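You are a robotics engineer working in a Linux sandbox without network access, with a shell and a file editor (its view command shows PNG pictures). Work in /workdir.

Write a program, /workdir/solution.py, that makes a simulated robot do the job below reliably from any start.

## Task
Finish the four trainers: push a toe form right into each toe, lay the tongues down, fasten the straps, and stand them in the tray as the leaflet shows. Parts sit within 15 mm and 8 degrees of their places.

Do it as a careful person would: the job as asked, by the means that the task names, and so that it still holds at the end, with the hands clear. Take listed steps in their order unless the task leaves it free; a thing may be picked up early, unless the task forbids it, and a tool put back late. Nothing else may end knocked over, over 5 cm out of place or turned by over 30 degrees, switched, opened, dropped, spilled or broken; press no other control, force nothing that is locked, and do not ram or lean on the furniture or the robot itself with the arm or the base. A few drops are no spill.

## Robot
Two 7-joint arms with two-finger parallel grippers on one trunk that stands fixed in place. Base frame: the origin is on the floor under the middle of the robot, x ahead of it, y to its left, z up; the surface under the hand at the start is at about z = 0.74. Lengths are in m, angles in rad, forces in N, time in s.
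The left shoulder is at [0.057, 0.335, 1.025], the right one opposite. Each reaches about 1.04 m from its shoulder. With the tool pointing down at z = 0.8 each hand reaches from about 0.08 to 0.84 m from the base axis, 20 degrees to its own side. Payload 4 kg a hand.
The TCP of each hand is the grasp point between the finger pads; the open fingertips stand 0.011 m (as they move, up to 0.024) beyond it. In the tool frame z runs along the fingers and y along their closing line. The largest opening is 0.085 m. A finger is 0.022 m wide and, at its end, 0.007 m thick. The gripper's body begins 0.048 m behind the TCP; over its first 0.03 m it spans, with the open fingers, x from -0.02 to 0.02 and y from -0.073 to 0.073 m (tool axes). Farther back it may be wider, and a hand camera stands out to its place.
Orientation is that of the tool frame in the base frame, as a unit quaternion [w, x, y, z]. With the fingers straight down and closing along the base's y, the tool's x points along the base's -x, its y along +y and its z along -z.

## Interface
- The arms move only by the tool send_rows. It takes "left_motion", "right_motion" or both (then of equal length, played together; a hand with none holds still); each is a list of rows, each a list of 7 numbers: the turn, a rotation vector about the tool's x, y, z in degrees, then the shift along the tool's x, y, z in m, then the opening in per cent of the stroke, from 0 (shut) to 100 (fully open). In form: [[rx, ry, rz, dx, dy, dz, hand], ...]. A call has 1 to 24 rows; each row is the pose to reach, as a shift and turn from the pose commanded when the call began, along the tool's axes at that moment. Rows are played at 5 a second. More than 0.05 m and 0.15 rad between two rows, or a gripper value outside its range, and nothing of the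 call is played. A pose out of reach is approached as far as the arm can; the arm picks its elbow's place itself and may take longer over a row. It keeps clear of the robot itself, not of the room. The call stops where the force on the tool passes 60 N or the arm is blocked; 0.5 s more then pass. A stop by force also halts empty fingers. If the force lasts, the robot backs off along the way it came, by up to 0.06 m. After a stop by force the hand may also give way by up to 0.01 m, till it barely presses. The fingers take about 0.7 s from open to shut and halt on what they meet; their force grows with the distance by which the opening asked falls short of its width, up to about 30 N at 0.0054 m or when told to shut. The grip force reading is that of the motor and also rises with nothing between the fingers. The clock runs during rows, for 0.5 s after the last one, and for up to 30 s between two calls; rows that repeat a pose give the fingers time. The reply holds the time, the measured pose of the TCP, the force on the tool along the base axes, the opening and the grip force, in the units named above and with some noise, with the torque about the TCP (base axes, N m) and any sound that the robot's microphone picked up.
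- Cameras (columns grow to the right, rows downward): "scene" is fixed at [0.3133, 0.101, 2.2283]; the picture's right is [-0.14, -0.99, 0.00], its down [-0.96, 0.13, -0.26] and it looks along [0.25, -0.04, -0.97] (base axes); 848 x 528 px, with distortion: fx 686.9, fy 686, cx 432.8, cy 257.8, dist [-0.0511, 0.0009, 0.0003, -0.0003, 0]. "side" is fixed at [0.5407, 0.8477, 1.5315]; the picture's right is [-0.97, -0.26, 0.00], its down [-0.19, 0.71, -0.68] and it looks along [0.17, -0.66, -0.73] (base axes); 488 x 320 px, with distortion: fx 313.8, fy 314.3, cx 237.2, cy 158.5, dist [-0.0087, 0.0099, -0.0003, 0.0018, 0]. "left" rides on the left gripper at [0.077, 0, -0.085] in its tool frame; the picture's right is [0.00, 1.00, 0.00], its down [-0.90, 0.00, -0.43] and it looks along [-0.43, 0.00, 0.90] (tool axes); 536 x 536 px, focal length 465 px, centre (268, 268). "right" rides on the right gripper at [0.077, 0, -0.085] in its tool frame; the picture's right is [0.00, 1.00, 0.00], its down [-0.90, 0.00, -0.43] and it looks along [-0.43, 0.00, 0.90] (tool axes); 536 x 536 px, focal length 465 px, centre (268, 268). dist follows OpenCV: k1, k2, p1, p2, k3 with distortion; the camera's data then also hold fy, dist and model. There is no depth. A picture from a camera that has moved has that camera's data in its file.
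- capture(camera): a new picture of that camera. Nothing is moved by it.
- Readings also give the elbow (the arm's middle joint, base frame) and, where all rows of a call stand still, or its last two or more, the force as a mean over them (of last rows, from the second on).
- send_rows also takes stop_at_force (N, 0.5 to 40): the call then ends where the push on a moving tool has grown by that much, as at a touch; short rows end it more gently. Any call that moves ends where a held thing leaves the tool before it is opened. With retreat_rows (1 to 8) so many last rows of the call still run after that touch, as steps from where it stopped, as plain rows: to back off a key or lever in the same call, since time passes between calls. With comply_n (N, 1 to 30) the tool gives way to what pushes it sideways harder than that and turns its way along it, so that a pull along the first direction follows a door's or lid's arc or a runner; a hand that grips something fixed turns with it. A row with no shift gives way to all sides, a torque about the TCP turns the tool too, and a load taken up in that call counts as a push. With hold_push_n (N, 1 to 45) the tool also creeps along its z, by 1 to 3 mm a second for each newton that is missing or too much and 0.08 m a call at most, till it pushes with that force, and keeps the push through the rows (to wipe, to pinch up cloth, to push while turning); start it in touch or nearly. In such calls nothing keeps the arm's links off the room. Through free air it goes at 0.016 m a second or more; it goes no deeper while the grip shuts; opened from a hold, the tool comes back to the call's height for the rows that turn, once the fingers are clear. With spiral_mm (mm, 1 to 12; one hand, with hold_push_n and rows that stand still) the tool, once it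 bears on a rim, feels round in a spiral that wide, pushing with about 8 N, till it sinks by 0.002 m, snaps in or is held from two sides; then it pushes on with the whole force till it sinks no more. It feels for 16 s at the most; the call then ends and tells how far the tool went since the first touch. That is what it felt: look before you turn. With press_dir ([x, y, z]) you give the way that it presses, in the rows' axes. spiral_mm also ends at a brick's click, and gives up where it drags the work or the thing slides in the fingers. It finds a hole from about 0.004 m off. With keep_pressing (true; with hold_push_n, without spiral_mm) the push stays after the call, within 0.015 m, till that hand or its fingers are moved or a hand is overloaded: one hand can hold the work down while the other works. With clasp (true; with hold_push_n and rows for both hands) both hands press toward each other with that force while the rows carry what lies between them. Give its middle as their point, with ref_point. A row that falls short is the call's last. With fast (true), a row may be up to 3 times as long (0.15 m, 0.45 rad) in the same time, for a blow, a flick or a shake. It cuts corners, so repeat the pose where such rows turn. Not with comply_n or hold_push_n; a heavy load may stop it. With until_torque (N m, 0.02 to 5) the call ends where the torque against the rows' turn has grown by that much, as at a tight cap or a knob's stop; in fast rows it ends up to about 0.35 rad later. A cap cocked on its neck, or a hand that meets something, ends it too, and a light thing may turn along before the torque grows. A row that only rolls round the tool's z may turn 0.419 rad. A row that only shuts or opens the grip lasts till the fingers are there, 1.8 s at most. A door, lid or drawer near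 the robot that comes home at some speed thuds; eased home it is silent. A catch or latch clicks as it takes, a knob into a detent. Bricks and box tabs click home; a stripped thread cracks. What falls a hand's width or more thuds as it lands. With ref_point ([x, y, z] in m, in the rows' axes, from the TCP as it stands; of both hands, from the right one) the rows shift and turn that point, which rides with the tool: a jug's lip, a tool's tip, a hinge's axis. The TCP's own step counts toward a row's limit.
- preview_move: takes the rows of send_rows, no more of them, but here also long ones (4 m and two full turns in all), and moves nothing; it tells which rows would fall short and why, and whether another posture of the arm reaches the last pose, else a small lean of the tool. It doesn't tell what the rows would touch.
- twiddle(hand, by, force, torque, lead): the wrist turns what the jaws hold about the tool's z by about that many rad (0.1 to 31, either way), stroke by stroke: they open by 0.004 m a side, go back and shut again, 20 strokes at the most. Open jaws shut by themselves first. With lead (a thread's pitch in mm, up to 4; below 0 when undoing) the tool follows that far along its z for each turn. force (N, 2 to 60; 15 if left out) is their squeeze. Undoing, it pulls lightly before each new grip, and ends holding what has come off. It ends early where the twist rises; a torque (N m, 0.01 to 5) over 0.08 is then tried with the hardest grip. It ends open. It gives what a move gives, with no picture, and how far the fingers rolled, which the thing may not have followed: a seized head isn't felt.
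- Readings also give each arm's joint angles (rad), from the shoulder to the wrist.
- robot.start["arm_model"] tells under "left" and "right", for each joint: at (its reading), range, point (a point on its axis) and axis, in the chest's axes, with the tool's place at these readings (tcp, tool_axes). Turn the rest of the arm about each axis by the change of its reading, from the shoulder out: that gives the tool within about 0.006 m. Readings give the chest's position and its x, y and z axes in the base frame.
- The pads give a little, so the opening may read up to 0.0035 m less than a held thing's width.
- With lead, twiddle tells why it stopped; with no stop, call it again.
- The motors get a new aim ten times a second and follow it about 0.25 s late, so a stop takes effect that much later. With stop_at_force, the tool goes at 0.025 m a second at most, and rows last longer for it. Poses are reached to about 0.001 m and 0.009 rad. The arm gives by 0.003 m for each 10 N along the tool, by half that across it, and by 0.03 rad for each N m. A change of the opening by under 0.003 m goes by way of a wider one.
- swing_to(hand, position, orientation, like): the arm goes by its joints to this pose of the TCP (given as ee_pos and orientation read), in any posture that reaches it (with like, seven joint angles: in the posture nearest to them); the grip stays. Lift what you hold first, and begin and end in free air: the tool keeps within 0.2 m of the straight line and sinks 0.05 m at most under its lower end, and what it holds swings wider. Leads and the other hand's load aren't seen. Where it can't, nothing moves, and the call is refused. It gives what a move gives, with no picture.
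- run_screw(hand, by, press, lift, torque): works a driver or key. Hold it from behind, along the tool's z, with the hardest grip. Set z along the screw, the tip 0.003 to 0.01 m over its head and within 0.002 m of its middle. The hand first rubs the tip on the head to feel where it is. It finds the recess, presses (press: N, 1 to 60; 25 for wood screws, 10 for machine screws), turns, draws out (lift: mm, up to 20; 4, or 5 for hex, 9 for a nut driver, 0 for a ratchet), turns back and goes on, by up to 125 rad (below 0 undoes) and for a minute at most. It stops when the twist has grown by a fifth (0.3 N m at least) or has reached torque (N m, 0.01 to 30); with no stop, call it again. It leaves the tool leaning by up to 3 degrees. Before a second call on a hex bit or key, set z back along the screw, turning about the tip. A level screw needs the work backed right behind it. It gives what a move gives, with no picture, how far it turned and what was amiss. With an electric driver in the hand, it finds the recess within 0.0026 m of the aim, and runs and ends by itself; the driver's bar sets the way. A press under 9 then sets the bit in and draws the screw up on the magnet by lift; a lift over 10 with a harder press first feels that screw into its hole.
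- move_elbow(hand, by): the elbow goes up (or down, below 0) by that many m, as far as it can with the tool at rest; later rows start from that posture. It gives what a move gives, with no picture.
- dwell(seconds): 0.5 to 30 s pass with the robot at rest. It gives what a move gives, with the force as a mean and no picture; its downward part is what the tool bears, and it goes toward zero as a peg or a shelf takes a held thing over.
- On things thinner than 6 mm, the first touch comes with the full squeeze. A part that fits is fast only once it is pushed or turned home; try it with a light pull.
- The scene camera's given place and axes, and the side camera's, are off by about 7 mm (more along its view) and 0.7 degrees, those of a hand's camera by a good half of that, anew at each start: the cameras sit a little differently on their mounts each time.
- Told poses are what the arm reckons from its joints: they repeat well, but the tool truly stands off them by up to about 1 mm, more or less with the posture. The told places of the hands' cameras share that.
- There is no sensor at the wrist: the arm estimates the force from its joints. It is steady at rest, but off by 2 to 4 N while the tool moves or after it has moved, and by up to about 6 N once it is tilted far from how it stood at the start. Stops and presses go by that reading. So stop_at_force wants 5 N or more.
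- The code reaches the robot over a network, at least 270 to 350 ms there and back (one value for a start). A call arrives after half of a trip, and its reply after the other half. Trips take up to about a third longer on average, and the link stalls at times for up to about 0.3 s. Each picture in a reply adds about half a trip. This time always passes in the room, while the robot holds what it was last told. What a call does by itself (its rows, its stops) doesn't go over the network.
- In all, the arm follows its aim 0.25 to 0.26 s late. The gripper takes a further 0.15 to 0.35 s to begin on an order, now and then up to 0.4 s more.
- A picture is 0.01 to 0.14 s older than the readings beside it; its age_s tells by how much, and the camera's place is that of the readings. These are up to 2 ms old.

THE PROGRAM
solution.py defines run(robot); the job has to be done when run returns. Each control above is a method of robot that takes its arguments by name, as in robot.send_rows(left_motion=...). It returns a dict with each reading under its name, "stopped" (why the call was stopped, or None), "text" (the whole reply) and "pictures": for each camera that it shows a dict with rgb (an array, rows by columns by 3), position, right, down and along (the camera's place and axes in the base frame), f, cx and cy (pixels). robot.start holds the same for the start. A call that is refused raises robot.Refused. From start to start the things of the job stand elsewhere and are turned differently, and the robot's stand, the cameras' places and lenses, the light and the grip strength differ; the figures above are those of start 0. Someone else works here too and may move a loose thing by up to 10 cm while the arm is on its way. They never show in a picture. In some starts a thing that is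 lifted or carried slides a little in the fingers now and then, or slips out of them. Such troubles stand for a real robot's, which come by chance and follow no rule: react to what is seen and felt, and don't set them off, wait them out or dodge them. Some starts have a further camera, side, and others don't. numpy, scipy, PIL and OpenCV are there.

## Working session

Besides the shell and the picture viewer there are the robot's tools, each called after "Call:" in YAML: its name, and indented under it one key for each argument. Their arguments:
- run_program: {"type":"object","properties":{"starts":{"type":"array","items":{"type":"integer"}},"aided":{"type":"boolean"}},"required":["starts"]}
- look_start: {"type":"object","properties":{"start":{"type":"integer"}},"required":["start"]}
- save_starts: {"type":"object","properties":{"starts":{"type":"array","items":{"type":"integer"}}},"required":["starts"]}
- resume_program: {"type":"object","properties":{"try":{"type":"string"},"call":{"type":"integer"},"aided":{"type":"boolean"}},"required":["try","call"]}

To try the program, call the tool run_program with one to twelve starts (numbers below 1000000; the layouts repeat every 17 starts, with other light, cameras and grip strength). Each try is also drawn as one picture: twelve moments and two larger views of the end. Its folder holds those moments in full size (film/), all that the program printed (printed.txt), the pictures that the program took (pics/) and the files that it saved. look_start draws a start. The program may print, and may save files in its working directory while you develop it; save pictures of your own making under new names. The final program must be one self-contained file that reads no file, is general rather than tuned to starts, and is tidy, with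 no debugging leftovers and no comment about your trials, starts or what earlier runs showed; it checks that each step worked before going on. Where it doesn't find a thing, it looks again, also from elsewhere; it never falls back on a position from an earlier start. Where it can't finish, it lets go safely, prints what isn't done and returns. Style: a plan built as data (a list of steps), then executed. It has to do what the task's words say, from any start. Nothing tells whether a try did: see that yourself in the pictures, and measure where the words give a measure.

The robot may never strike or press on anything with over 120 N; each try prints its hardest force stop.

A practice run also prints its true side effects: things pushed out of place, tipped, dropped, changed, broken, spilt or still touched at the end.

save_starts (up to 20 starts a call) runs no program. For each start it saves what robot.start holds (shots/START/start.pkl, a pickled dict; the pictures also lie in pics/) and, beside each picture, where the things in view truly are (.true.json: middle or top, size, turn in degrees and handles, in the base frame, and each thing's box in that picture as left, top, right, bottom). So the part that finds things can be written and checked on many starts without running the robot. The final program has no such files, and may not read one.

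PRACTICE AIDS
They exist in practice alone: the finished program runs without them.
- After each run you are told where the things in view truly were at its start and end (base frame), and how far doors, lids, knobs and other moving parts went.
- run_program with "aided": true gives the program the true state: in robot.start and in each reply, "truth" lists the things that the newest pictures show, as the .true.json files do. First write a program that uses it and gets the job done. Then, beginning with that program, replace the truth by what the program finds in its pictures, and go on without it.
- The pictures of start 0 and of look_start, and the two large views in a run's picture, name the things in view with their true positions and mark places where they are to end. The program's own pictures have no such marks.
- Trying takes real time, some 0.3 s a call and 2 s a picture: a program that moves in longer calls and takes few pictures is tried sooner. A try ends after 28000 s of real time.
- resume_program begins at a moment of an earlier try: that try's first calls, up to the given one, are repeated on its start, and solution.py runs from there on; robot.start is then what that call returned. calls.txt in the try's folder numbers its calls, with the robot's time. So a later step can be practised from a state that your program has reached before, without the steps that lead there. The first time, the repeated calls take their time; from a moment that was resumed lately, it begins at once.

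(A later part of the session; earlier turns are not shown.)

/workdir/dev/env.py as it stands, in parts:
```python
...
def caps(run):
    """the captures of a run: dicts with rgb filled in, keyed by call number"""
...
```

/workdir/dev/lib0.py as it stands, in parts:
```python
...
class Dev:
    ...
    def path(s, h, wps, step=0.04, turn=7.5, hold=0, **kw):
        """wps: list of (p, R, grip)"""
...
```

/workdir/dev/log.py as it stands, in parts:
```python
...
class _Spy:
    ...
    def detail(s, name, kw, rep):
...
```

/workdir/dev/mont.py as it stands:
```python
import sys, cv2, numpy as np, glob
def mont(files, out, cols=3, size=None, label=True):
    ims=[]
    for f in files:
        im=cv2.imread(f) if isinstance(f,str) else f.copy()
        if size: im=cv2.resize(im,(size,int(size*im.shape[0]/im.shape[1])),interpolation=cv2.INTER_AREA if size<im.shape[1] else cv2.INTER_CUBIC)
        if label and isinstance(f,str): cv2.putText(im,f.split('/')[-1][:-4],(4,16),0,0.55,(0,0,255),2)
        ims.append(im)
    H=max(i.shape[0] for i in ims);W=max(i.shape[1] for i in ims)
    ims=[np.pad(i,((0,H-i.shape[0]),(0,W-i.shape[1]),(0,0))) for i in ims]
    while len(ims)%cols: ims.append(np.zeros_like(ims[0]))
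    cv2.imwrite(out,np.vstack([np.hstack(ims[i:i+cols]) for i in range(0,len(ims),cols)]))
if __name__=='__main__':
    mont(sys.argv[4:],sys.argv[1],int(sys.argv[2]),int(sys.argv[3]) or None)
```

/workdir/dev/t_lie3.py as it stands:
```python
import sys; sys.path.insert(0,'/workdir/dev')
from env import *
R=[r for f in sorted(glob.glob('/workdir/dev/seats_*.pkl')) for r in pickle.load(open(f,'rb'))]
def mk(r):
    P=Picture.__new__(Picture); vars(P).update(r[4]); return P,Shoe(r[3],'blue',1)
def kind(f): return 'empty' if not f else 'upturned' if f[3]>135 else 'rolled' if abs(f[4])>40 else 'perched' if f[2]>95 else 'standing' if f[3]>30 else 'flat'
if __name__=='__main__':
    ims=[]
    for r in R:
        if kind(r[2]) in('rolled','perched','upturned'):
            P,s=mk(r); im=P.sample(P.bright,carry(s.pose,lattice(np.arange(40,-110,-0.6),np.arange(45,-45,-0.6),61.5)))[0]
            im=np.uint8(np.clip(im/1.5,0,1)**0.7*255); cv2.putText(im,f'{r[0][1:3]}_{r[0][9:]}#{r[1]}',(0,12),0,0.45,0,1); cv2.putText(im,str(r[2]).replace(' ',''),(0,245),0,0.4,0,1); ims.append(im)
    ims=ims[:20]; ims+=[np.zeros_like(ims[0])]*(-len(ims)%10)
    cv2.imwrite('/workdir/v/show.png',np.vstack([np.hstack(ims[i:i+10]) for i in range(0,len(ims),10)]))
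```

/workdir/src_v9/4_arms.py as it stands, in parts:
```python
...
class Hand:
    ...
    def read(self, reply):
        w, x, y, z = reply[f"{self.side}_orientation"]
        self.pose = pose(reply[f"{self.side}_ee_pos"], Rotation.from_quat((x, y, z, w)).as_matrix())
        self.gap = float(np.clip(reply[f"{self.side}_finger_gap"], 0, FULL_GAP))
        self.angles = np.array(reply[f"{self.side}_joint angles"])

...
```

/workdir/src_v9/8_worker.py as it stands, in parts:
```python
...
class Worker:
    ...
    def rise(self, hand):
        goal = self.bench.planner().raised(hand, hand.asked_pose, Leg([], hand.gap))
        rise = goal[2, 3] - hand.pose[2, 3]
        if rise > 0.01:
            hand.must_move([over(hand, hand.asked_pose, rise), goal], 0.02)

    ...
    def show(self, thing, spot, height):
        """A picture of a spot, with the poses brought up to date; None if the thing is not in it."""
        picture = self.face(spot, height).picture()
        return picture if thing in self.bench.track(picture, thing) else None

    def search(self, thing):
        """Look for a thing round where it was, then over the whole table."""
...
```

```bash
cd /workdir
cat > dev/ins.py <<'EOF'
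"""states of the form through each insertion"""
import sys,re,glob
for d in sorted(sum((glob.glob(f'/workdir/runs/{r}_start*') for r in sys.argv[1:]),[])):
    try: L=open(d+'/detail.txt').read().split('\n')
    except OSError: continue
    i=0
    while i<len(L):
        if ' insert_form:' in L[i]:
            j=i; o=[]
            while j<len(L) and (' insert_form:' in L[j] or ' work_fork:' in L[j]):
                m=re.search(r' form \[(.*?)\] t(\d+) y(-?\d+)',L[j]); s=','.join(x.rstrip('.') for x in m.group(1).split())+f't{m.group(2)}y{m.group(3)}' if m else '-'
                if not o or o[-1]!=s: o.append(s)
                j+=1
            e=re.search(r'\| (\w)\w+ (\w).*?(err\(.*?\))',L[min(i+1,j-1)]); h=re.search(r'inhand \[(.*?)\] dtilt (\S+) dyaw (\S+)',L[i])
            print(d[-12:].replace('_start','_'),L[i].split()[0],L[i].split()[3],e and e.group(1)+e.group(2)+e.group(3)[3:],h and ','.join(x.rstrip('.') for x in h.group(1).split())+'/'+h.group(2)+'/'+h.group(3),' '.join(x for x in o if x!='-'))
            i=j
        i+=1
EOF
python3 dev/ins.py 034 035 | cut -c1-200
```

```text
034_124 #64 r gl(0.8,0.4,-0.5) 1,0,0/-0/-0 -16,1,99t47y-1 -16,1,99t47y0 -14,1,96t43y2 -5,1,56t16y-1 -4,1,56t17y-1
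034_124 #110 l br(1.4,0.5,-0.6) -0,0,-0/-0/-1 -15,0,100t48y0 -15,-1,100t48y0 -14,1,97t45y0 -4,-1,55t16y0 -3,-1,55t16y0
034_124 #183 r gr(-0.2,0.7,-0.3) 2,0,-0/0/0 -15,0,98t47y1 -15,-1,96t46y0 -9,-1,57t18y1
034_124 #295 l bl(0.7,0.2,0.4) 1,0,-1/-0/-0 -16,0,99t46y0 -16,1,97t43y0 -2,0,77t49y0 -6,5,49t16y2
034_128 #58 l br(-1.4,0.1,-0.3) 2,-0,0/0/0 -46,-2,74t96y-88 -47,-2,73t94y-85 -47,-2,72t94y-85 -47,-4,71t98y-91 -45,-2,72t93y-84
034_128 #387 r gl(0.1,-0.7,0.7) 1,-0,1/0/0 -16,-1,98t48y0 -16,0,98t48y0 -15,1,97t45y1 -8,0,57t17y-1 -8,0,57t18y-1 -7,0,57t18y-1
034_128 #460 l bl(-0.7,-0.9,-0.3) 2,-0,0/-0/-0 
034_128 #502 l bl(-1.9,-0.0,-0.2) 3,-0,0/-0/0 -16,0,97t47y0 -17,1,98t47y0 -15,1,96t44y1 -10,1,57t16y0 -9,1,57t17y0
034_128 #592 r gr(0.2,-0.8,-0.3) 3,1,0/-0/0 
034_129 #82 l br(-0.4,-0.0,0.6) -1,1,-1/0/-1 -17,-1,100t46y0 -2,-1,75t45y-1 -13,-0,58t19y1 -13,-0,58t20y1
034_129 #163 r gl(1.2,-0.9,0.2) 2,0,0/0/-0 -15,1,99t48y0 -14,0,98t48y1 -1,0,74t38y0 -12,2,57t18y1 -12,2,57t19y1
034_129 #315 r gr(1.2,-0.7,0.5) 2,0,-0/-0/-0 -16,0,98t47y1 -16,-1,98t48y1 -16,-1,98t48y0 -2,-1,74t37y0 -11,-3,58t19y-2
034_129 #414 l bl(-0.2,0.2,-0.0) -1,0,-0/-0/-0 -17,0,100t46y0 -18,1,100t46y0 -17,1,100t46y2 -14,7,51t17y1 -12,7,50t17y2
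034_131 #85 r gl(1.5,-0.9,0.5) 1,1,0/-0/1 
034_131 #369 l br(0.5,-0.2,0.5) 4,-1,-2/-2/-1 -15,-1,96t45y0 -10,-3,57t17y0 -9,-3,57t18y0
034_134 #104 r gl(-0.1,0.9,-0.2) 1,-0,2/-0/0 -15,0,100t48y0 -15,1,100t48y0 -1,1,71t39y0 -11,1,58t18y0 -11,1,58t19y0
034_134 #167 l br(-0.0,0.5,-0.3) 0,1,-0/-0/-0 -17,0,100t47y0 -17,-1,100t47y0 -16,-1,99t46y0 -1,-1,73t42y-1 -2,-2,54t15y-1
034_134 #260 l bl(0.6,-0.4,0.3) 2,1,-1/-0/-0 -15,-0,97t46y1 -15,1,97t46y1 -15,1,95t43y0 -8,1,57t18y-1
034_134 #404 r gr(-0.8,0.8,0.2) 1,-0,-0/-0/0 -17,0,98t46y0 -16,-1,98t46y0 -16,-1,98t46y-1 -1,-1,74t42y-1 -12,-1,58t18y-1 -11,-2,57t19y-1
034_136 #147 l br(0.8,-0.6,-0.1) -1,1,-1/-0/1 -17,-0,100t46y0 -17,-1,100t46y0 -16,-1,100t45y-1 -1,-1,73t41y-1 -10,-1,57t18y0 -10,-1,57t19y0
034_136 #215 r gl(2.2,-0.6,0.4) 1,0,-0/-0/-1 -14,0,98t50y0 -14,1,98t50y0 -13,1,98t49y1 0,1,73t40y1 -6,1,56t16y0 -6,1,56t17y0
034_136 #279 l bl(0.8,-0.5,-0.8) -0,1,-1/-0/-0 -17,0,99t46y-1 -17,1,99t46y-1 -17,1,99t46y0 -5,0,78t52y-1 -8,2,57t17y-1 -8,2,56t18y-1
034_136 #450 r gr(1.4,0.6,-0.2) 1,-1,-0/-0/-0 -15,0,99t47y0 -15,0,99t47y-1 0,-1,73t40y-1 -9,-1,57t18y0
034_137 #53 l br(-1.5,0.7,-0.1) 1,-0,-1/-0/0 -17,-0,99t46y1 -18,-1,99t46y1 -16,-1,98t42y1 -4,2,75t45y6 -17,4,51t19y1
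034_137 #123 r gl(1.2,-0.3,0.0) 0,-0,-1/0/-0 -16,0,99t46y0 -16,1,99t46y0 -14,1,96t43y2 -2,1,77t49y0 -10,7,50t16y4
034_137 #264 r gr(-0.0,-0.9,0.1) 1,-1,0/0/-1 -16,-1,99t46y-1 -2,1,75t45y3 -8,-2,56t17y-3
034_137 #394 l bl(-1.0,-0.1,-0.6) 1,0,-0/0/0 -17,0,99t46y0 -17,1,99t46y0 -15,1,96t43y0 -8,1,57t17y-1 -8,1,57t18y-1 -7,1,57t18y-1
034_139 #69 l br(-0.1,1.4,0.2) 1,-0,-0/-0/1 -15,-1,99t47y1 -15,-1,98t47y0 -12,-2,58t19y1
034_139 #132 r gl(-0.0,-0.7,-0.2) -0,-1,-0/-0/1 -16,0,99t46y0 -17,-0,99t46y1 -16,0,99t46y1 -0,1,74t42y1 -8,1,57t17y-1 -8,1,57t18y-1
034_139 #191 l bl(1.2,-0.3,-0.2) 0,0,-1/-0/1 -16,-1,99t46y0 -16,0,99t46y0 -16,1,99t46y1 -13,1,58t19y1 -14,2,58t19y1 -13,2,58t20y1
034_139 #250 r gr(-0.2,0.0,0.4) 1,0,0/0/-0 -16,-0,99t46y0 -6,-1,56t17y1 -5,-1,56t17y1
034_140 #53 l br(0.9,0.8,0.4) 1,-0,0/0/1 -16,-0,98t46y0 -16,-0,98t47y0 -15,-1,97t45y0 -11,-2,58t18y0 -11,-2,57t19y0
034_140 #138 r gl(1.3,0.8,0.4) 1,0,0/-0/1 -30,6,67t104y107 -29,5,67t104y107 -30,3,67t100y101 -31,1,67t97y95 -30,3,66t101y104 -29,3,66t100y100
034_140 #259 r gl(0.6,0.8,0.1) 0,-1,0/-0/0 -16,0,99t46y1 -17,2,99t46y1 -16,1,97t45y2 -7,1,57t17y0 -7,1,56t17y0 -7,1,56t18y0
034_140 #346 r gr(0.9,0.6,-0.4) 0,-1,0/0/-0 -28,5,66t104y112 -30,3,63t111y127 -28,7,64t105y121 -25,6,66t101y112
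034_140 #404 r gr(1.2,0.6,-0.4) 0,-1,0/-0/-0 -16,-0,99t47y-1 -15,-0,99t47y-1 -15,-0,98t44y-1 -2,-3,54t15y-2
034_140 #501 l bl(1.8,0.1,0.4) 1,0,-1/0/-0 -15,1,98t47y0 -14,0,97t44y0 -8,2,57t17y0 -7,2,56t18y0
035_120 #867 r gl(1.8,1.3,-0.4) -0,-0,-0/0/0 -15,1,100t47y0 -15,1,101t47y0 -3,1,76t39y0 -13,1,58t18y0 -13,1,58t19y0
035_120 #1137 r gr(2.8,1.2,0.3) 0,0,-1/0/1 -14,-0,99t52y1 -13,-0,98t52y0 -1,0,74t44y0 -17,-7,51t18y-3
035_122 #71 l br(0.5,-0.8,0.3) 1,1,0/-0/-0 -15,-1,99t57y0 -5,-0,77t44y0 -17,-0,59t21y1
035_125 #227 l br(0.3,-0.6,-0.1) 0,0,0/-0/0 -16,-1,100t56y0 -15,-1,100t56y0 -3,0,77t44y0 -30,-7,52t18y-1
035_125 #637 r gl(0.5,0.4,0.3) -0,0,0/-0/-0 -16,1,100t53y0 -15,1,100t53y0 -15,1,100t53y1 -2,1,77t43y0 -8,1,57t18y0
035_125 #764 r gr(1.0,-0.0,-0.4) 0,0,-1/-0/-0 -15,0,100t58y0 -15,-1,100t59y-1 -15,-1,99t58y-2 -8,-1,77t45y-1 -24,-7,51t19y-1
035_126 #215 r gl(1.4,-0.5,-0.4) 0,0,3/0/0 -14,0,101t49y0 -14,1,101t49y0 -13,1,100t49y-1 -7,1,57t17y-1 -8,1,56t17y-1 -7,1,56t18y-1
035_126 #296 l br(-0.5,0.7,-0.3) 2,0,-0/-0/-1 -16,0,99t58y0 -16,0,99t59y0 -15,0,99t58y0 -12,0,81t51y0 -1,-1,77t48y0
035_126 #449 r gr(3.2,-0.5,-0.0) 3,1,1/0/-1 -11,0,98t56y0 -3,-1,78t43y0 -18,-2,60t20y0
035_126 #582 l bl(-0.0,0.5,0.4) 2,-1,-0/-0/-0 -15,0,98t60y0 -16,0,98t60y0 -15,0,98t60y1 -10,-0,80t56y1 -2,1,77t48y0
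035_129 #94 l br(-0.4,-0.7,0.5) 1,1,-1/-0/-0 -17,1,98t53y1 -17,-1,99t53y0 -17,-1,98t53y0 -3,-0,76t42y0 -20,-8,51t19y-3
035_129 #445 r gl(1.7,0.5,0.7) -1,1,0/0/-1 -15,1,100t49y0 -15,2,100t49y0 -14,1,100t48y2 -2,1,75t40y2 -11,2,57t18y0 -10,2,57t19y0
035_129 #600 r gr(2.4,-0.1,0.1) -1,0,-0/-0/-0 -15,0,100t53y0 -15,-1,100t53y0 -14,-1,100t53y-1 -2,-0,76t44y-1 -25,-6,52t19y-2 -26,-6,51t19y-2
035_129 #709 l bl(-0.4,-0.1,-0.6) 0,1,1/-0/-1 -15,1,100t49y-1 -15,1,100t49y1 -1,2,75t41y1 -8,2,57t17y-1 -8,2,57t18y-1
035_132 #149 l br(2.2,0.0,-0.1) 0,-1,-1/-0/0 -14,-1,99t50y0 -1,-1,73t41y-1 -7,-2,56t17y-1
035_132 #367 r gl(-0.5,1.7,0.8) 1,0,-0/-0/0 -16,1,99t51y1 2,1,71t38y0 -8,1,57t17y0 -8,1,57t18y0
035_132 #456 r gr(-0.6,0.8,0.7) 1,-0,-1/-0/0 -17,1,98t71y1 -17,-0,98t71y1 -16,-0,97t71y0 -9,-0,83t72y0
035_132 #795 l bl(1.6,-0.1,0.2) -0,-1,1/-6/-4 -14,-1,101t52y-3 -14,0,101t52y-3 -12,-1,100t52y0 0,-0,75t43y0 -9,1,57t18y1
035_137 #53 l br(-0.1,-0.2,-0.2) 0,0,-1/0/-1 -17,0,98t51y0 -18,-1,98t52y0 -16,0,96t43y2 -13,-2,58t18y-1 -13,-2,58t19y-1
035_137 #259 r gl(-0.4,1.2,0.3) 1,-1,-1/0/-0 -17,1,99t49y0 -17,2,99t49y0 -15,1,96t45y2 -7,1,57t17y0 -7,1,57t18y0 -7,1,56t18y0
035_137 #739 l bl(-0.4,-0.3,-0.5) 0,-0,-1/-0/-0 -17,0,99t51y-1 -17,1,99t51y-1 -16,1,97t50y2 -2,1,77t48y-1 -7,1,56t17y-1 -6,1,56t17y-1
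035_139 #104 l br(2.0,-0.1,0.4) 0,-0,2/-0/-0 -13,-1,100t51y0 -1,-1,76t43y-1 -22,-6,51t19y-3 -23,-6,51t19y-3
035_139 #406 r gl(0.4,-0.4,-0.6) 1,0,0/-0/1 -15,0,99t54y0 -15,0,98t54y1 -2,2,76t43y1 -10,1,58t17y0 -9,2,57t19y0
```

```bash
cd /workdir && cat dev/d.sh; dev/d.sh 035_start125 227 237 | cut -c1-230; dev/d.sh 035_start129 94 103 | cut -c1-230;  dev/d.sh 034_start137 394 403 | cut -c1-230; python3 dev/ins.py 031 | awk '{print $1,$2,$6,$(NF-2),$(NF-1),$NF}'
```

```text
#!/bin/bash
# d.sh run from to : detail lines
awk -v a=$2 -v b=$3 '{n=substr($1,2)+0; if(n>=a&&n<=b) print}' /workdir/runs/$1/detail.txt | sed -E 's/ trainer \([^)]*\)//; s/ z0.740 tilt0//; s/ +/ /g; s/\. / /g; s/\.\]/]/g'
#227 t522 insert_form:1819 l [0.655 0.575 0.884] g48.0 F[-0.6, -1.4, -0.6] inhand [0 0 0] dtilt -0 dyaw 0 | blue right err(0.3,-0.6,-0.1) T/S [59.9, 86.4]
#228 t525 insert_form:1820 l [0.665 0.574 0.856] g47.5 F[-0.7, -2.0, 1.6] inhand [ 0 -1 0] dtilt 10 dyaw 0 | blue right err(0.3,-0.6,-0.1) T/S [62.1, 86.5] form [-16 -1 100] t56 y0
#229 t527 work_fork:1989 l [0.665 0.574 0.856] g61.2 F[-0.5, -2.2, 0.8] | blue right err(0.3,-0.6,-0.1) T/S [62.1, 86.5] form [-16 -1 100] t56 y0
#230 t530 work_fork:1990 l [0.622 0.574 0.879] g60.7 F[-3.8, -1.9, -0.8] | blue right err(0.3,-0.6,-0.1) T/S [62.1, 86.5] form [-16 -1 100] t56 y0
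#231 t532 work_fork:1989 l [0.622 0.574 0.879] g45.6 F[-2.9, -2.3, -0.6] | blue right err(0.3,-0.6,-0.1) T/S [62.1, 86.5] form [-15 -1 100] t56 y0
#232 t533 work_fork:1989 l [0.622 0.574 0.879] g45.6 F[-2.8, -2.2, -0.8] | blue right err(0.3,-0.6,-0.1) T/S [62.1, 86.5] form [-15 -1 100] t56 y0
#233 t536 work_fork:1990 l [0.63 0.575 0.849] g45.1 F[-1.9, -1.9, 2.4] | blue right err(-1.7,-0.6,-0.1) T/S [62.1, 86.6] form [-3 0 77] t44 y0
#234 t538 work_fork:1989 l [0.631 0.575 0.849] g48.5 F[-1.1, -3.2, 1.7] | blue right err(-1.7,-1.6,-0.1) T/S [62.1, 86.6] form [-30 -7 52] t18 y-1
#235 t540 work_fork:1990 l [0.618 0.574 0.888] g48.5 F[-1.6, -2.0, -0.4] | blue right err(-1.7,-1.6,-0.1) T/S [62.1, 86.7] form [-30 -7 52] t18 y-1
#236 t543 work_fork:1990 l [0.618 0.574 0.978] g48.5 F[-1.2, -2.1, -0.9]
#237 t545 begin:1648 l [0.618 0.575 0.978] g85.2 F[-1.6, -1.6, -0.7]
#94 t260 insert_form:1819 l [0.66 0.54 0.884] g47.4 F[2.8, 1.2, 0.2] inhand [ 1 1 -1] dtilt -0 dyaw -0 | blue right err(-0.4,-0.7,-0.5) T/S [60.0, 86.1]
#95 t264 insert_form:1820 l [0.668 0.547 0.855] g47.4 F[1.5, 1.1, -0.6] inhand [ 1 1 -1] dtilt 7 dyaw 0 | blue right err(-0.4,-0.7,0.5) T/S [60.6, 86.2] form [-17 1 98] t53 y1
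#96 t266 work_fork:1989 l [0.668 0.547 0.855] g60.8 F[1.1, 1.4, 0.1] | blue right err(-0.4,-0.7,0.5) T/S [60.6, 86.2] form [-17 -1 99] t53 y0
#97 t269 work_fork:1990 l [0.637 0.518 0.879] g60.8 F[1.2, -0.5, -0.9] | blue right err(-0.4,-0.7,0.5) T/S [60.6, 86.2] form [-17 -1 99] t53 y0
#98 t271 work_fork:1989 l [0.637 0.518 0.879] g43.5 F[1.1, -0.6, -1.1] | blue right err(-0.4,-0.7,0.5) T/S [60.6, 86.3] form [-17 -1 98] t53 y0
#99 t273 work_fork:1989 l [0.637 0.518 0.879] g43.5 F[1.5, -0.6, -0.9] | blue right err(-0.4,-0.7,0.5) T/S [60.6, 86.3] form [-17 -1 98] t53 y0
#100 t276 work_fork:1990 l [0.643 0.523 0.849] g43.2 F[0.8, -0.5, 2.4] | blue right err(-0.4,-0.7,0.5) T/S [60.6, 86.3] form [-3 -0 76] t42 y0
#101 t282 work_fork:1989 l [0.643 0.522 0.849] g48.3 F[-0.1, -1.0, 3.0] | blue right err(-0.4,-0.7,0.5) T/S [60.6, 86.4] form [-20 -8 51] t19 y-3
#102 t284 work_fork:1990 l [0.634 0.515 0.888] g48.3 F[1.3, -1.0, -1.8] | blue right err(-0.4,-0.7,0.5) T/S [60.6, 86.4] form [-20 -8 51] t19 y-3
#103 t287 work_fork:1990 l [0.634 0.515 0.978] g48.3 F[0.7, -0.5, -2.8]
#394 t945 insert_form:1781 l [0.703 0.373 0.884] g48.0 F[1.1, 1.4, -0.6] inhand [ 1 0 -0] dtilt 0 dyaw 0 | blue left err(-1.0,-0.1,-0.6) T/S [60.0, 86.0]
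#395 t947 insert_form:1782 l [0.703 0.372 0.884] g48.0 F[2.0, 1.7, 0.4] inhand [ 1 0 -0] dtilt 0 dyaw 0 | blue left err(-1.0,-0.1,-0.6) T/S [60.0, 86.0]
#396 t950 insert_form:1783 l [0.713 0.372 0.855] g48.0 F[0.8, 1.6, 0.5] inhand [ 1 0 -0] dtilt 0 dyaw 0 | blue left err(-1.0,-0.1,-0.6) T/S [60.7, 86.1] form [-17 0 99] t46 y0
#397 t952 work_fork:1950 l [0.713 0.372 0.855] g61.6 F[0.4, 1.0, 0.1] | blue left err(-1.0,-0.1,-0.6) T/S [60.6, 86.1] form [-17 1 99] t46 y0
#398 t955 work_fork:1951 l [0.67 0.373 0.879] g61.6 F[0.8, 0.1, -1.1] | blue left err(-1.0,-0.1,-0.6) T/S [60.6, 86.1] form [-17 1 99] t46 y0
#399 t957 work_fork:1950 l [0.67 0.372 0.879] g36.8 F[0.5, 0.7, -0.8] | blue left err(-1.0,-0.1,-0.6) T/S [60.6, 86.1] form [-15 1 96] t43 y0
#400 t959 work_fork:1951 l [0.678 0.372 0.849] g38.4 F[0.1, -0.1, 1.7] | blue left err(-1.0,-0.1,-0.6) T/S [60.6, 86.2] form [-8 1 57] t17 y-1
#401 t961 work_fork:1950 l [0.678 0.373 0.848] g48.0 F[0.6, -0.5, 1.0] | blue left err(-1.0,-0.1,-0.6) T/S [60.6, 86.2] form [-8 1 57] t18 y-1
#402 t963 work_fork:1951 l [0.666 0.373 0.888] g48.4 F[0.1, 0.0, -1.5] | blue left err(-1.0,-0.1,-0.6) T/S [60.6, 86.3] form [-7 1 57] t18 y-1
#403 t965 rise:1587 l [0.666 0.372 0.978] g48.4 F[0.4, 0.6, -0.7]
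031_102 #56 -15,-0,98t72y1 -8,0,83t73y1 -8,-1,83t73y1 -6,1,84t72y4
031_102 #128 -15,0,98t62y0 -15,0,98t61y1 -10,1,81t58y2 -5,1,79t53y-1
031_102 #249 -16,-1,98t65y0 -16,-1,98t65y0 -10,0,82t63y0 -9,-1,82t63y0
031_102 #333 -15,-0,99t64y-1 -14,0,99t64y1 -8,1,82t62y2 -8,1,82t61y2
031_124 #38 -16,-1,100t53y1 -1,-1,76t48y0 -7,-1,56t17y1 -6,-1,56t17y1
031_124 #138 -15,1,99t54y1 -3,0,77t50y0 -2,2,54t15y0 -1,2,54t15y0
031_124 #236 -15,0,99t51y0 -14,-0,95t46y-1 -5,-2,55t16y0 -5,-2,55t17y0
031_124 #321 -16,1,99t53y0 -14,0,93t43y0 -9,2,57t17y0 -9,1,57t18y0
031_125 #90 -16,-1,99t64y0 -16,-1,99t64y0 -13,-1,81t58y0 -1,-1,76t47y0
031_125 #201 -16,1,98t59y0 -15,1,98t59y1 -9,1,80t54y1 -4,1,78t50y0
031_125 #285 -15,-1,99t59y0 -15,-2,98t59y-1 -12,-1,80t52y-1 -1,-1,76t47y0
031_125 #443 -16,-1,99t55y-1 -15,-0,98t55y1 -2,1,77t43y1 -13,2,58t19y1
031_128 #73 -15,1,97t65y1 -13,1,96t64y1 -8,1,82t63y2 -8,-0,82t63y1
031_128 #172 -17,0,98t58y0 -16,0,98t57y2 -16,0,99t57y2 -11,-4,51t19y-1
031_128 #262 -16,-1,97t61y0 -15,0,96t61y-1 -10,-1,81t60y-1 -8,-1,81t60y-1
031_128 #452 -16,-1,99t61y-1 -16,1,98t60y0 -9,-0,81t57y0 -6,1,79t53y0
031_129 #84 -16,-1,99t51y0 -2,-1,76t41y-1 -13,-1,58t19y0 -13,-1,58t20y0
031_129 #179 -16,0,100t53y0 -15,1,100t53y0 -2,1,77t43y0 -12,2,58t19y0
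031_129 #257 -15,0,99t51y1 -15,-1,99t51y0 -2,-0,75t41y0 -13,-2,58t19y0
031_132 #71 -15,1,100t49y1 -3,-2,55t16y0 -3,-2,55t16y-1 -2,-2,55t16y-1
031_132 #160 -15,0,99t49y-1 -1,1,75t45y0 -7,1,56t17y-1 -6,1,56t17y-1
031_132 #240 -16,0,101t52y0 -3,-0,76t42y-1 -14,-2,59t19y0 -14,-2,59t20y0
031_132 #327 -16,1,99t59y0 -16,1,99t59y0 -9,1,81t54y0 -2,1,77t48y0
031_133 #55 -17,-0,99t50y-1 -16,-0,99t50y-1 -3,0,77t41y0 -14,-1,59t19y0
031_133 #128 -15,-1,99t48y0 -14,1,99t48y0 -1,1,75t40y0 -12,1,58t19y0
031_133 #219 -15,-1,100t49y0 -15,-1,99t49y-1 -3,-0,76t40y-1 -19,-7,51t18y-4
031_133 #331 -14,-0,98t49y1 -13,0,99t49y1 -1,1,75t41y1 -11,2,57t18y1
031_134 #56 -15,1,98t53y0 -2,-0,75t43y-1 -14,-2,58t19y-1 -13,-2,58t20y-1
031_134 #133 -17,1,99t56y0 -16,1,99t56y0 -3,0,77t43y0 -10,2,57t19y2
031_134 #179 -16,-1,98t56y1 -16,-1,97t56y0 -3,-0,77t41y0 -17,-7,51t18y-3
```

```bash
cd /workdir && grep -n "form_steerings" runs/035_start137/printed.txt | head -2; awk '{n=substr($1,2)+0; if(n>=86&&n<=112) print}' runs/035_start137/detail.txt | sed -E 's/ z0.740 tilt0//; s/ +/ /g; s/T\/S \[[^]]*\]//; s/blue right trainer//' | cut -c1-200; sed -n '/def insert_form/,/def plan_del/p' src_v8/8_worker.py
```

```text
25:#93 t250 ease_form blue right trainer form_steerings
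30:#110 t290 ease_form blue right trainer form_steerings
#86 t234 stroke:2004 l [0.646 0.514 0.899] g0.0 F[0.3, 1.0, 1.1] |  (0.687,0.551,41) err(-0.6,0.1,-0.2)  form [24. -4. 42.] t2 y-9
#88 t239 stroke:2006 l [0.648 0.521 0.814] g0.0 F[-0.3, 0.3, 0.2] |  (0.687,0.551,41) err(-0.6,0.1,-0.2)  form [24. -4. 42.] t2 y-9
#89 t242 stroke:2010 l [0.664 0.531 0.889] g0.0 F[-1.5, 1.7, -1.0] |  (0.687,0.551,41) err(-8.6,-5.9,0.8)  form [51. 4. 43.] t1 y-5
#90 t244 rise:1623 l [0.664 0.531 0.98 ] g0.0 F[0.7, -0.5, 0.3]
#91 t246 begin:1648 l [0.664 0.531 0.98 ] g85.3 F[0.9, -0.7, 0.7]
#92 t250 travel:1628 l [0.601 0.531 1.017] g85.3 F[2.2, 1.3, 0.2]
#94 t253 begin:1648 l [0.601 0.532 1.017] g8.4 F[2.1, 0.8, 0.2]
#95 t256 travel:1628 l [0.666 0.533 0.98 ] g8.4 F[-0.4, 1.0, -0.3]
#97 t263 work_fork:1990 l [0.667 0.534 0.862] g8.4 F[0.0, 2.1, -0.6] |  (0.695,0.558,40) err(-1.1,0.7,0.2)  form [51. 4. 43.] t1 y-5
#98 t265 work_fork:1990 l [0.669 0.536 0.818] g8.4 F[1.0, -0.5, -0.3] |  (0.695,0.558,40) err(-1.1,0.7,0.2)  form [51. 4. 43.] t1 y-5
#99 t267 work_fork:1989 l [0.669 0.536 0.819] g33.6 F[0.2, -0.5, 0.0] |  (0.695,0.558,40) err(0.9,-0.3,1.2)  form [50. 5. 43.] t1 y-6
#100 t269 work_fork:1990 l [0.684 0.55 0.819] g34.4 F[-1.1, 0.5, -0.8] |  (0.695,0.558,40) err(-5.1,-8.3,0.2)  form [51. 4. 43.] t1 y-5
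#101 t271 work_fork:1989 l [0.683 0.551 0.818] g17.2 F[-0.6, 0.6, -1.0] |  (0.695,0.558,40) err(-5.1,-8.3,0.2)  form [51. 4. 43.] t1 y-5
#102 t272 work_fork:1990 l [0.686 0.547 0.819] g16.8 F[-0.8, 1.9, -0.9] |  (0.695,0.558,40) err(-5.1,-8.3,0.2)  form [51. 4. 43.] t1 y-5
#103 t274 work_fork:1989 l [0.686 0.547 0.819] g20.9 F[-0.8, 1.3, -0.8] |  (0.695,0.558,40) err(-6.1,-7.3,-0.8)  form [51. 5. 43.] t1 y-6
#104 t276 work_fork:1990 l [0.67 0.535 0.819] g20.9 F[0.7, 1.6, 0.7] |  (0.695,0.558,40) err(-3.1,-3.3,-1.8)  form [50. 3. 43.] t1 y-6
#105 t278 work_fork:1989 l [0.67 0.536 0.818] g7.6 F[-0.7, 1.2, 0.1] |  (0.695,0.558,40) err(-3.1,-3.3,-1.8)  form [50. 3. 43.] t1 y-6
#106 t280 work_fork:1990 l [0.666 0.534 0.888] g8.0 F[0.3, 1.0, -1.2] |  (0.695,0.558,40) err(-3.1,-3.3,-1.8)  form [50. 3. 43.] t1 y-6
#107 t284 work_fork:1990 l [0.666 0.533 0.98 ] g8.0 F[0.3, 0.9, -1.5]
#108 t286 begin:1648 l [0.666 0.533 0.98 ] g85.3 F[0.5, 0.8, -1.2]
#109 t290 travel:1628 l [0.608 0.538 1.017] g85.3 F[0.2, -1.2, 0.3]
#111 t293 begin:1648 l [0.608 0.538 1.017] g8.4 F[0.8, -0.9, 0.9]
#112 t296 travel:1628 l [0.668 0.535 0.98 ] g8.4 F[2.3, -0.5, 0.7]
    def insert_form(self, form, shoe, chosen):
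        hand, shoe.seat = chosen.hand, Seat()
        near, lodge, *fork, _ = self.carry_form(form, chosen)
        self.glance(hand, shoe)
        hand.must_move(near.goals, 0.015)
        hand.set_gap(hand.asked_gap - 0.0035, WAIST)
        if not hand.move(lodge.goals, 0.005, touch=8) and hand.pose[2, 3] > lodge.goals[0][2, 3] + 0.008:
            raise Setback(f"the form did not go into the {shoe}")
        hand.load = None
        self.work_fork(hand, fork)

    def plan_delivery(self, planner, form, ways_in):
```

```bash
cd /workdir && cat > dev/pushes.py <<'EOF'
import sys,re,glob,math,numpy as np
R=[]
for d in sorted(sum((glob.glob(f'/workdir/runs/{r}_start*') for r in sys.argv[1:]),[])):
    last=None; act=None
    for l in open(d+'/printed.txt'):
        m=re.match(r'  #(\d+) saw (\w+ \w+) trainer.*err\((.*?)\).* form \[(.*?)\] t(\d+) y(-?\d+)',l)
        if m:
            st=[float(x) for x in m.group(4).split()]+[int(m.group(5)),int(m.group(6))]
            if act and last and last[0]==m.group(2): R.append((d[-12:],m.group(1),m.group(2),act,last[1],st))
            last=(m.group(2),st); act=None
        m=re.search(r'stroke \w+ \w+ trainer (form_pushes|form_presses).*skew=[^-\d]*(?:64\()?(-?[\d.]+)',l)
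        if m: act=(m.group(1),float(m.group(2)))
tail=lambda s:s[1]-55*math.sin(math.radians(s[4])); nose=lambda s:s[1]+50*math.sin(math.radians(s[4]))
X=[];Y=[]
for d,n,sh,act,a,b in sorted(R,key=lambda r:r[4][4]):
    if act[0]=='form_pushes' and a[0]<42 and b[0]>40:
        X.append([tail(a),nose(a),np.clip(act[1],-7,7),1 if 'right' in sh else -1,1]);Y.append([tail(b),b[4]])
        if abs(a[4])>3 or abs(b[4])>3: print(d,n,sh,'aside %.1f'%act[1],a,'tail %.0f nose %.0f'%(tail(a),nose(a)),'->',b,'tail %.0f nose %.0f'%(tail(b),nose(b)))
X=np.array(X);Y=np.array(Y);c=np.linalg.lstsq(X,Y,rcond=None)[0];print(len(X),c.T.round(2),(X@c-Y).std(0))
EOF
python3 dev/pushes.py 028 031 034 035
```

```text
035_start132 499 green right aside 0.0 [21.0, -4.0, 42.0, 2, -10] tail 6 nose -13 -> [51.0, 4.0, 43.0, 1, -6] tail 10 nose -1
028_start123 71 blue right aside 2.0 [23.0, -3.0, 42.0, 2, -9] tail 6 nose -11 -> [51.0, 3.0, 43.0, 1, -6] tail 9 nose -2
031_start133 250 green right aside 1.0 [22.0, -4.0, 42.0, 2, -9] tail 5 nose -12 -> [51.0, 3.0, 43.0, 1, -7] tail 10 nose -3
031_start134 210 green right aside 0.0 [21.0, -4.0, 42.0, 2, -9] tail 5 nose -12 -> [51.0, 4.0, 43.0, 1, -5] tail 9 nose -0
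034_start137 306 green right aside 1.0 [18.0, -3.0, 42.0, 2, -9] tail 6 nose -11 -> [50.0, 4.0, 43.0, 1, -7] tail 11 nose -2
035_start120 1168 green right aside 2.6 [16.0, -4.0, 42.0, 2, -9] tail 5 nose -12 -> [51.0, 3.0, 43.0, 1, -6] tail 9 nose -2
035_start129 125 blue right aside 1.3 [21.0, -4.0, 42.0, 2, -9] tail 5 nose -12 -> [52.0, 3.0, 43.0, 1, -6] tail 9 nose -2
035_start137 93 blue right aside 2.6 [24.0, -4.0, 42.0, 2, -9] tail 5 nose -12 -> [51.0, 4.0, 43.0, 1, -5] tail 9 nose -0
031_start124 70 blue right aside 1.0 [14.0, -4.0, 42.0, 2, -7] tail 3 nose -10 -> [51.0, 2.0, 43.0, 1, -3] tail 5 nose -1
035_start132 191 blue right aside 1.3 [28.0, -3.0, 42.0, 1, -7] tail 4 nose -9 -> [51.0, 3.0, 43.0, 1, -2] tail 5 nose 1
031_start129 116 blue right aside 0.0 [15.0, -3.0, 42.0, 2, -5] tail 2 nose -7 -> [51.0, 0.0, 43.0, 1, 0] tail 0 nose 0
034_start129 347 green right aside 0.0 [14.0, -2.0, 42.0, 2, -5] tail 3 nose -6 -> [51.0, 1.0, 43.0, 1, 0] tail 1 nose 1
034_start134 437 green right aside 0.0 [20.0, -3.0, 42.0, 2, -5] tail 2 nose -7 -> [51.0, -0.0, 43.0, 1, 0] tail -0 nose 0
028_start102 91 blue right aside 0.0 [16.0, -3.0, 42.0, 2, -4] tail 1 nose -6 -> [51.0, 1.0, 43.0, 1, 0] tail 1 nose 1
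028_start102 368 green right aside 1.0 [18.0, -2.0, 42.0, 2, -4] tail 2 nose -5 -> [50.0, 0.0, 43.0, 1, -1] tail 1 nose -1
031_start128 308 green right aside -2.0 [-11.0, -2.0, 57.0, 18, -1] tail -1 nose -3 -> [41.0, -1.0, 43.0, 1, 14] tail -14 nose 11
028_start126 178 blue left aside 1.0 [13.0, 2.0, 42.0, 2, 4] tail -2 nose 5 -> [51.0, -1.0, 43.0, 1, 0] tail -1 nose -1
028_start126 302 green left aside 1.0 [14.0, 3.0, 42.0, 2, 4] tail -1 nose 6 -> [51.0, -1.0, 43.0, 1, 0] tail -1 nose -1
031_start134 165 blue left aside 0.0 [17.0, 2.0, 42.0, 2, 4] tail -2 nose 5 -> [51.0, -0.0, 43.0, 1, 0] tail -0 nose 0
034_start139 224 blue left aside -2.0 [19.0, 1.0, 42.0, 2, 4] tail -3 nose 4 -> [50.0, 0.0, 43.0, 1, 0] tail 0 nose 0
031_start133 363 green left aside 1.0 [13.0, 2.0, 42.0, 2, 5] tail -3 nose 6 -> [51.0, -1.0, 43.0, 1, 2] tail -3 nose 1
034_start128 534 blue left aside -1.0 [17.0, 2.0, 42.0, 2, 5] tail -3 nose 6 -> [51.0, 0.0, 43.0, 1, 1] tail -1 nose 1
028_start124 347 green right aside -5.0 [17.0, -2.0, 42.0, 2, 6] tail -8 nose 3 -> [53.0, 2.0, 43.0, 1, 3] tail -1 nose 5
028_start124 272 blue left aside 0.0 [26.0, 4.0, 42.0, 1, 7] tail -3 nose 10 -> [51.0, -4.0, 43.0, 1, 3] tail -7 nose -1
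035_start137 290 green left aside 0.0 [16.0, 3.0, 42.0, 2, 7] tail -4 nose 9 -> [52.0, -2.0, 43.0, 1, 0] tail -2 nose -2
031_start128 523 green left aside -2.0 [20.0, 3.0, 42.0, 2, 9] tail -6 nose 11 -> [50.0, -2.0, 43.0, 1, 5] tail -7 nose 2
031_start132 370 green left aside -1.0 [20.0, 3.0, 42.0, 2, 9] tail -6 nose 11 -> [50.0, -4.0, 43.0, 1, 5] tail -9 nose 0
034_start137 155 green left aside 0.0 [24.0, 4.0, 42.0, 2, 9] tail -5 nose 12 -> [50.0, -4.0, 43.0, 1, 6] tail -10 nose 1
035_start126 637 blue left aside -1.3 [22.0, 3.0, 42.0, 2, 9] tail -6 nose 11 -> [51.0, -4.0, 43.0, 1, 6] tail -10 nose 1
034_start124 327 blue left aside -1.0 [25.0, 3.0, 42.0, 1, 10] tail -7 nose 12 -> [51.0, -4.0, 43.0, 1, 5] tail -9 nose 0
034_start129 446 blue left aside -2.0 [25.0, 3.0, 42.0, 2, 10] tail -7 nose 12 -> [51.0, -3.0, 43.0, 1, 7] tail -10 nose 3
98 [[ 0.14 -0.64 -0.09 -1.   -0.24]
 [-0.16  0.39 -0.01  0.95  0.11]] [2.39235667 1.90400369]
```

```bash
cd /workdir && grep -h "saw .*t1[89] y" -A1 runs/035_start12[59]/printed.txt | grep -B1 rolled | grep saw | cut -c1-140; cat dev/t_lie5.py; cat dev/show.py
```

```text
  #239 saw blue right trainer (0.674,0.575,0) err(0.8,-0.6,0.4) z0.740 tilt0 T/S [62.1, 86.7] form [-30.  -7.  52.] t18 y-1
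  #254 saw blue right trainer (0.674,0.575,0) err(0.8,-0.6,0.4) z0.740 tilt0 T/S [62.1, 86.7] form [-30.  -7.  52.] t18 y-1
  #256 saw blue right trainer (0.674,0.575,0) err(0.8,-0.6,0.4) z0.740 tilt0 T/S [62.1, 86.7] form [-30.  -7.  52.] t18 y-1
  #258 saw blue right trainer (0.674,0.575,0) err(0.8,-0.6,0.4) z0.740 tilt0 T/S [62.1, 86.7] form [-30.  -7.  52.] t18 y-1
  #273 saw blue right trainer (0.674,0.575,1) err(0.8,-0.6,0.6) z0.740 tilt0 T/S [62.1, 86.6] form [-30.  -7.  52.] t18 y-1
  #275 saw blue right trainer (0.673,0.575,0) err(0.3,-0.9,0.4) z0.740 tilt0 T/S [62.1, 86.6] form [-30.  -7.  52.] t18 y-1
  #277 saw blue right trainer (0.674,0.575,1) err(0.8,-0.6,0.7) z0.740 tilt0 T/S [62.1, 86.6] form [-30.  -7.  52.] t18 y-1
  #279 saw blue right trainer (0.673,0.575,0) err(0.3,-0.6,0.4) z0.740 tilt0 T/S [62.1, 86.6] form [-30.  -7.  52.] t18 y-1
  #281 saw blue right trainer (0.673,0.575,0) err(0.3,-0.6,0.4) z0.740 tilt0 T/S [62.1, 86.6] form [-30.  -7.  52.] t18 y-1
  #283 saw blue right trainer (0.673,0.575,0) err(0.3,-0.6,0.4) z0.740 tilt0 T/S [62.1, 86.6] form [-30.  -7.  52.] t18 y-1
  #285 saw blue right trainer (0.673,0.575,0) err(0.3,-0.6,0.4) z0.740 tilt0 T/S [62.1, 86.6] form [-30.  -7.  52.] t18 y-1
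  #776 saw green right trainer (0.670,-0.259,-6) err(2.1,-0.1,0.6) z0.740 tilt0 T/S [61.7, 86.7] form [-24.  -7.  51.] t19 y-1
  #791 saw green right trainer (0.669,-0.259,-7) err(1.1,0.1,0.3) z0.740 tilt0 T/S [61.7, 86.7] form [-24.  -7.  51.] t19 y-1
  #793 saw green right trainer (0.669,-0.259,-6) err(1.1,-0.1,0.6) z0.740 tilt0 T/S [61.7, 86.7] form [-24.  -7.  51.] t19 y-1
  #795 saw green right trainer (0.669,-0.259,-7) err(0.5,-0.4,0.3) z0.740 tilt0 T/S [61.7, 86.7] form [-24.  -7.  51.] t19 y-1
  #810 saw green right trainer (0.669,-0.259,-7) err(1.6,-0.8,0.5) z0.740 tilt0 T/S [61.7, 88.0] form [-24.  -7.  51.] t19 y-1
  #812 saw green right trainer (0.668,-0.258,-7) err(1.2,-0.0,0.9) z0.740 tilt0 T/S [61.7, 88.0] form [-24.  -7.  51.] t19 y-1
  #814 saw green right trainer (0.668,-0.259,-7) err(1.1,-0.7,0.5) z0.740 tilt0 T/S [61.7, 88.0] form [-24.  -7.  51.] t19 y-1
  #816 saw green right trainer (0.668,-0.259,-7) err(1.1,-0.7,0.5) z0.740 tilt0 T/S [61.7, 88.0] form [-24.  -7.  51.] t19 y-1
  #612 saw green right trainer (0.704,-0.246,-3) err(2.4,-0.2,0.0) z0.740 tilt0 T/S [62.6, 86.3] form [-26.  -6.  51.] t19 y-2
  #627 saw green right trainer (0.704,-0.246,-3) err(1.9,-0.1,0.0) z0.740 tilt0 T/S [62.6, 86.3] form [-26.  -6.  51.] t19 y-2
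  #629 saw green right trainer (0.704,-0.246,-3) err(2.4,-0.2,0.0) z0.740 tilt0 T/S [62.6, 86.3] form [-26.  -6.  51.] t19 y-2
  #631 saw green right trainer (0.704,-0.246,-3) err(2.4,-0.2,0.0) z0.740 tilt0 T/S [62.6, 86.3] form [-26.  -6.  51.] t19 y-2
  #646 saw green right trainer (0.703,-0.246,-4) err(3.4,-0.7,0.1) z0.740 tilt0 T/S [62.6, 86.6] form [-25.  -7.  51.] t19 y-2
  #648 saw green right trainer (0.703,-0.245,-4) err(2.9,-0.4,0.1) z0.740 tilt0 T/S [62.6, 86.6] form [-25.  -7.  51.] t19 y-2
  #650 saw green right trainer (0.703,-0.245,-4) err(2.9,-0.4,0.1) z0.740 tilt0 T/S [62.6, 86.6] form [-25.  -7.  51.] t19 y-2
  #652 saw green right trainer (0.703,-0.245,-4) err(2.9,-0.4,0.1) z0.740 tilt0 T/S [62.6, 86.6] form [-25.  -7.  51.] t19 y-2
  #654 saw green right trainer (0.703,-0.245,-4) err(2.9,-0.4,0.1) z0.740 tilt0 T/S [62.6, 86.6] form [-25.  -7.  51.] t19 y-2
from t_lie3 import *
C=Counter()
for r in R:
    s=form_seat(*mk(r)); k=kind(r[2]); g=s.lie if s else 'empty'; C[k,g]+=1
    if k!=g or k=='flat' and abs(50-r[2][0]-s.shortfall)>6: print(r[0],r[1],r[2],s)
print(C)
import sys; sys.path.insert(0,'/workdir/dev')
from env import *
# show.py cols size run:n,n,n run:n ...
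ims=[]
for a in sys.argv[3:]:
    run,ns=a.split(':'); C=caps(run)
    for n in ns.split(','):
        im=cv2.imread(C[int(n)]['png']); cv2.putText(im,f'{run[4:]} #{n}',(5,20),0,0.7,(0,0,255),2); ims.append(cv2.resize(im,(int(sys.argv[2]),)*2,interpolation=cv2.INTER_AREA))
c=int(sys.argv[1]); ims+=[np.zeros_like(ims[0])]*(-len(ims)%c)
cv2.imwrite('/workdir/v/show.png',np.vstack([np.hstack(ims[i:i+c]) for i in range(0,len(ims),c)]))
```

```bash
cd /workdir && cat dev/t_lie3.py | head -30; cat > dev/crops.py <<'EOF'
import sys; sys.path.insert(0,'/workdir/dev')
from env import *
ims=[]
for a in sys.argv[1:]:
    run,ns=a.split(':'); C=caps(run)
    for n in ns.split(','):
        im=cv2.resize(cv2.imread(C[int(n)]['png'])[160:410,198:338],None,fx=1.6,fy=1.6); cv2.putText(im,f'{run[9:]} #{n}',(5,20),0,0.6,(0,0,255),2); ims.append(im)
c=min(7,len(ims)); ims+=[np.zeros_like(ims[0])]*(-len(ims)%c)
cv2.imwrite('/workdir/v/show.png',np.vstack([np.hstack(ims[i:i+c]) for i in range(0,len(ims),c)]))
EOF
python3 dev/crops.py 035_start125:239,776 035_start129:612 035_start139:116 035_start132:245 034_start128:71 2>&1 | tail -1; grep -h "saw .*t\(98\|93\|100\|104\) y" runs/035_start1[23]2/printed.txt runs/034_start128/printed.txt | cut -c1-30;  grep -h "saw .*t19 y-3" runs/035_start139/printed.txt | cut -c1-30
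```

```text
import sys; sys.path.insert(0,'/workdir/dev')
from env import *
R=[r for f in sorted(glob.glob('/workdir/dev/seats_*.pkl')) for r in pickle.load(open(f,'rb'))]
def mk(r):
    P=Picture.__new__(Picture); vars(P).update(r[4]); return P,Shoe(r[3],'blue',1)
def kind(f): return 'empty' if not f else 'upturned' if f[3]>135 else 'rolled' if abs(f[4])>40 else 'perched' if f[2]>95 else 'standing' if f[3]>30 else 'flat'
if __name__=='__main__':
    ims=[]
    for r in R:
        if kind(r[2]) in('rolled','perched','upturned'):
            P,s=mk(r); im=P.sample(P.bright,carry(s.pose,lattice(np.arange(40,-110,-0.6),np.arange(45,-45,-0.6),61.5)))[0]
            im=np.uint8(np.clip(im/1.5,0,1)**0.7*255); cv2.putText(im,f'{r[0][1:3]}_{r[0][9:]}#{r[1]}',(0,12),0,0.45,0,1); cv2.putText(im,str(r[2]).replace(' ',''),(0,245),0,0.4,0,1); ims.append(im)
    ims=ims[:20]; ims+=[np.zeros_like(ims[0])]*(-len(ims)%10)
    cv2.imwrite('/workdir/v/show.png',np.vstack([np.hstack(ims[i:i+10]) for i in range(0,len(ims),10)]))
KeyError: 245
  #162 saw green left trainer 
  #414 saw blue left trainer (
  #246 saw green left trainer 
  #304 saw green left trainer 
  #71 saw blue right trainer (
  #114 saw blue right trainer 
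  #116 saw blue right trainer 
```

```bash
cd /workdir && python3 dev/crops.py 035_start125:239,776 035_start129:612 035_start139:116 035_start132:246,304 035_start122:162; cat dev/t_lie2.py | head -30
```

```text
import sys; sys.path.insert(0,'/workdir/dev')
from env import *
from multiprocessing import Pool
def one(run):
    seen=set(); rows=[]
    for n,d in caps(run).items():
        if not d['tag'].startswith(('look_at<inspect','drop')) or d['load']: continue
        cam=tool_of(d['shot'])@d['mount']
        if cam[2,2]>-0.93: continue
        loose=[Shoe(**v) for k,v in d['things'] if k=='Shoe']
        aimed=cam[:3,3]+cam[:3,2]*0.3
        th=min(loose,key=lambda t:math.dist(t.pose[:2,3],aimed[:2]))
        if math.dist(th.pose[:2,3],aimed[:2])>0.06 or th.tongue_down: continue
        name=str(th); T=[t for t in d['truth'] if t['name']==name]
        if not T or T[0]['tilt']>10: continue
        TP=true_pose(T[0])
        f=[(*(carry(inverse(TP),f['centre'])*1000).round().astype(int).tolist(),f['tilt'],round(wrapped(f['yaw']-T[0]['yaw']))) for f in d['truth'] if f['name']=='toe form' and math.dist(f['centre'][:2],T[0]['centre'][:2])<0.06]
        key=(run,name,tuple((round(x[0]/5),round(x[3]/8),round(x[4]/3)) for x in f))
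        if key in seen or len(f)>1: continue
        seen.add(key); P=pic_of(d)
        th.pose=TP; mask=P.besides([t for t in loose if t is not th]); th=fit(th,[(P,mask)],0.004)[1]
        Q=Picture.__new__(Picture); Q.camera,Q.focus,Q.centre=P.camera,P.focus,P.centre-(150,100); Q.bright=P.bright[100:420,150:390].copy(); Q.free=P.free[100:420,150:390].copy()
        rows.append((run,n,f[0] if f else None,th.pose,vars(Q)))
    return rows
if __name__=='__main__':
    with Pool(2) as p: R=sum(p.map(one,sys.argv[2:]),[])
    pickle.dump(R,open(f'/workdir/dev/seats_{sys.argv[1]}.pkl','wb')); print(len(R))
```

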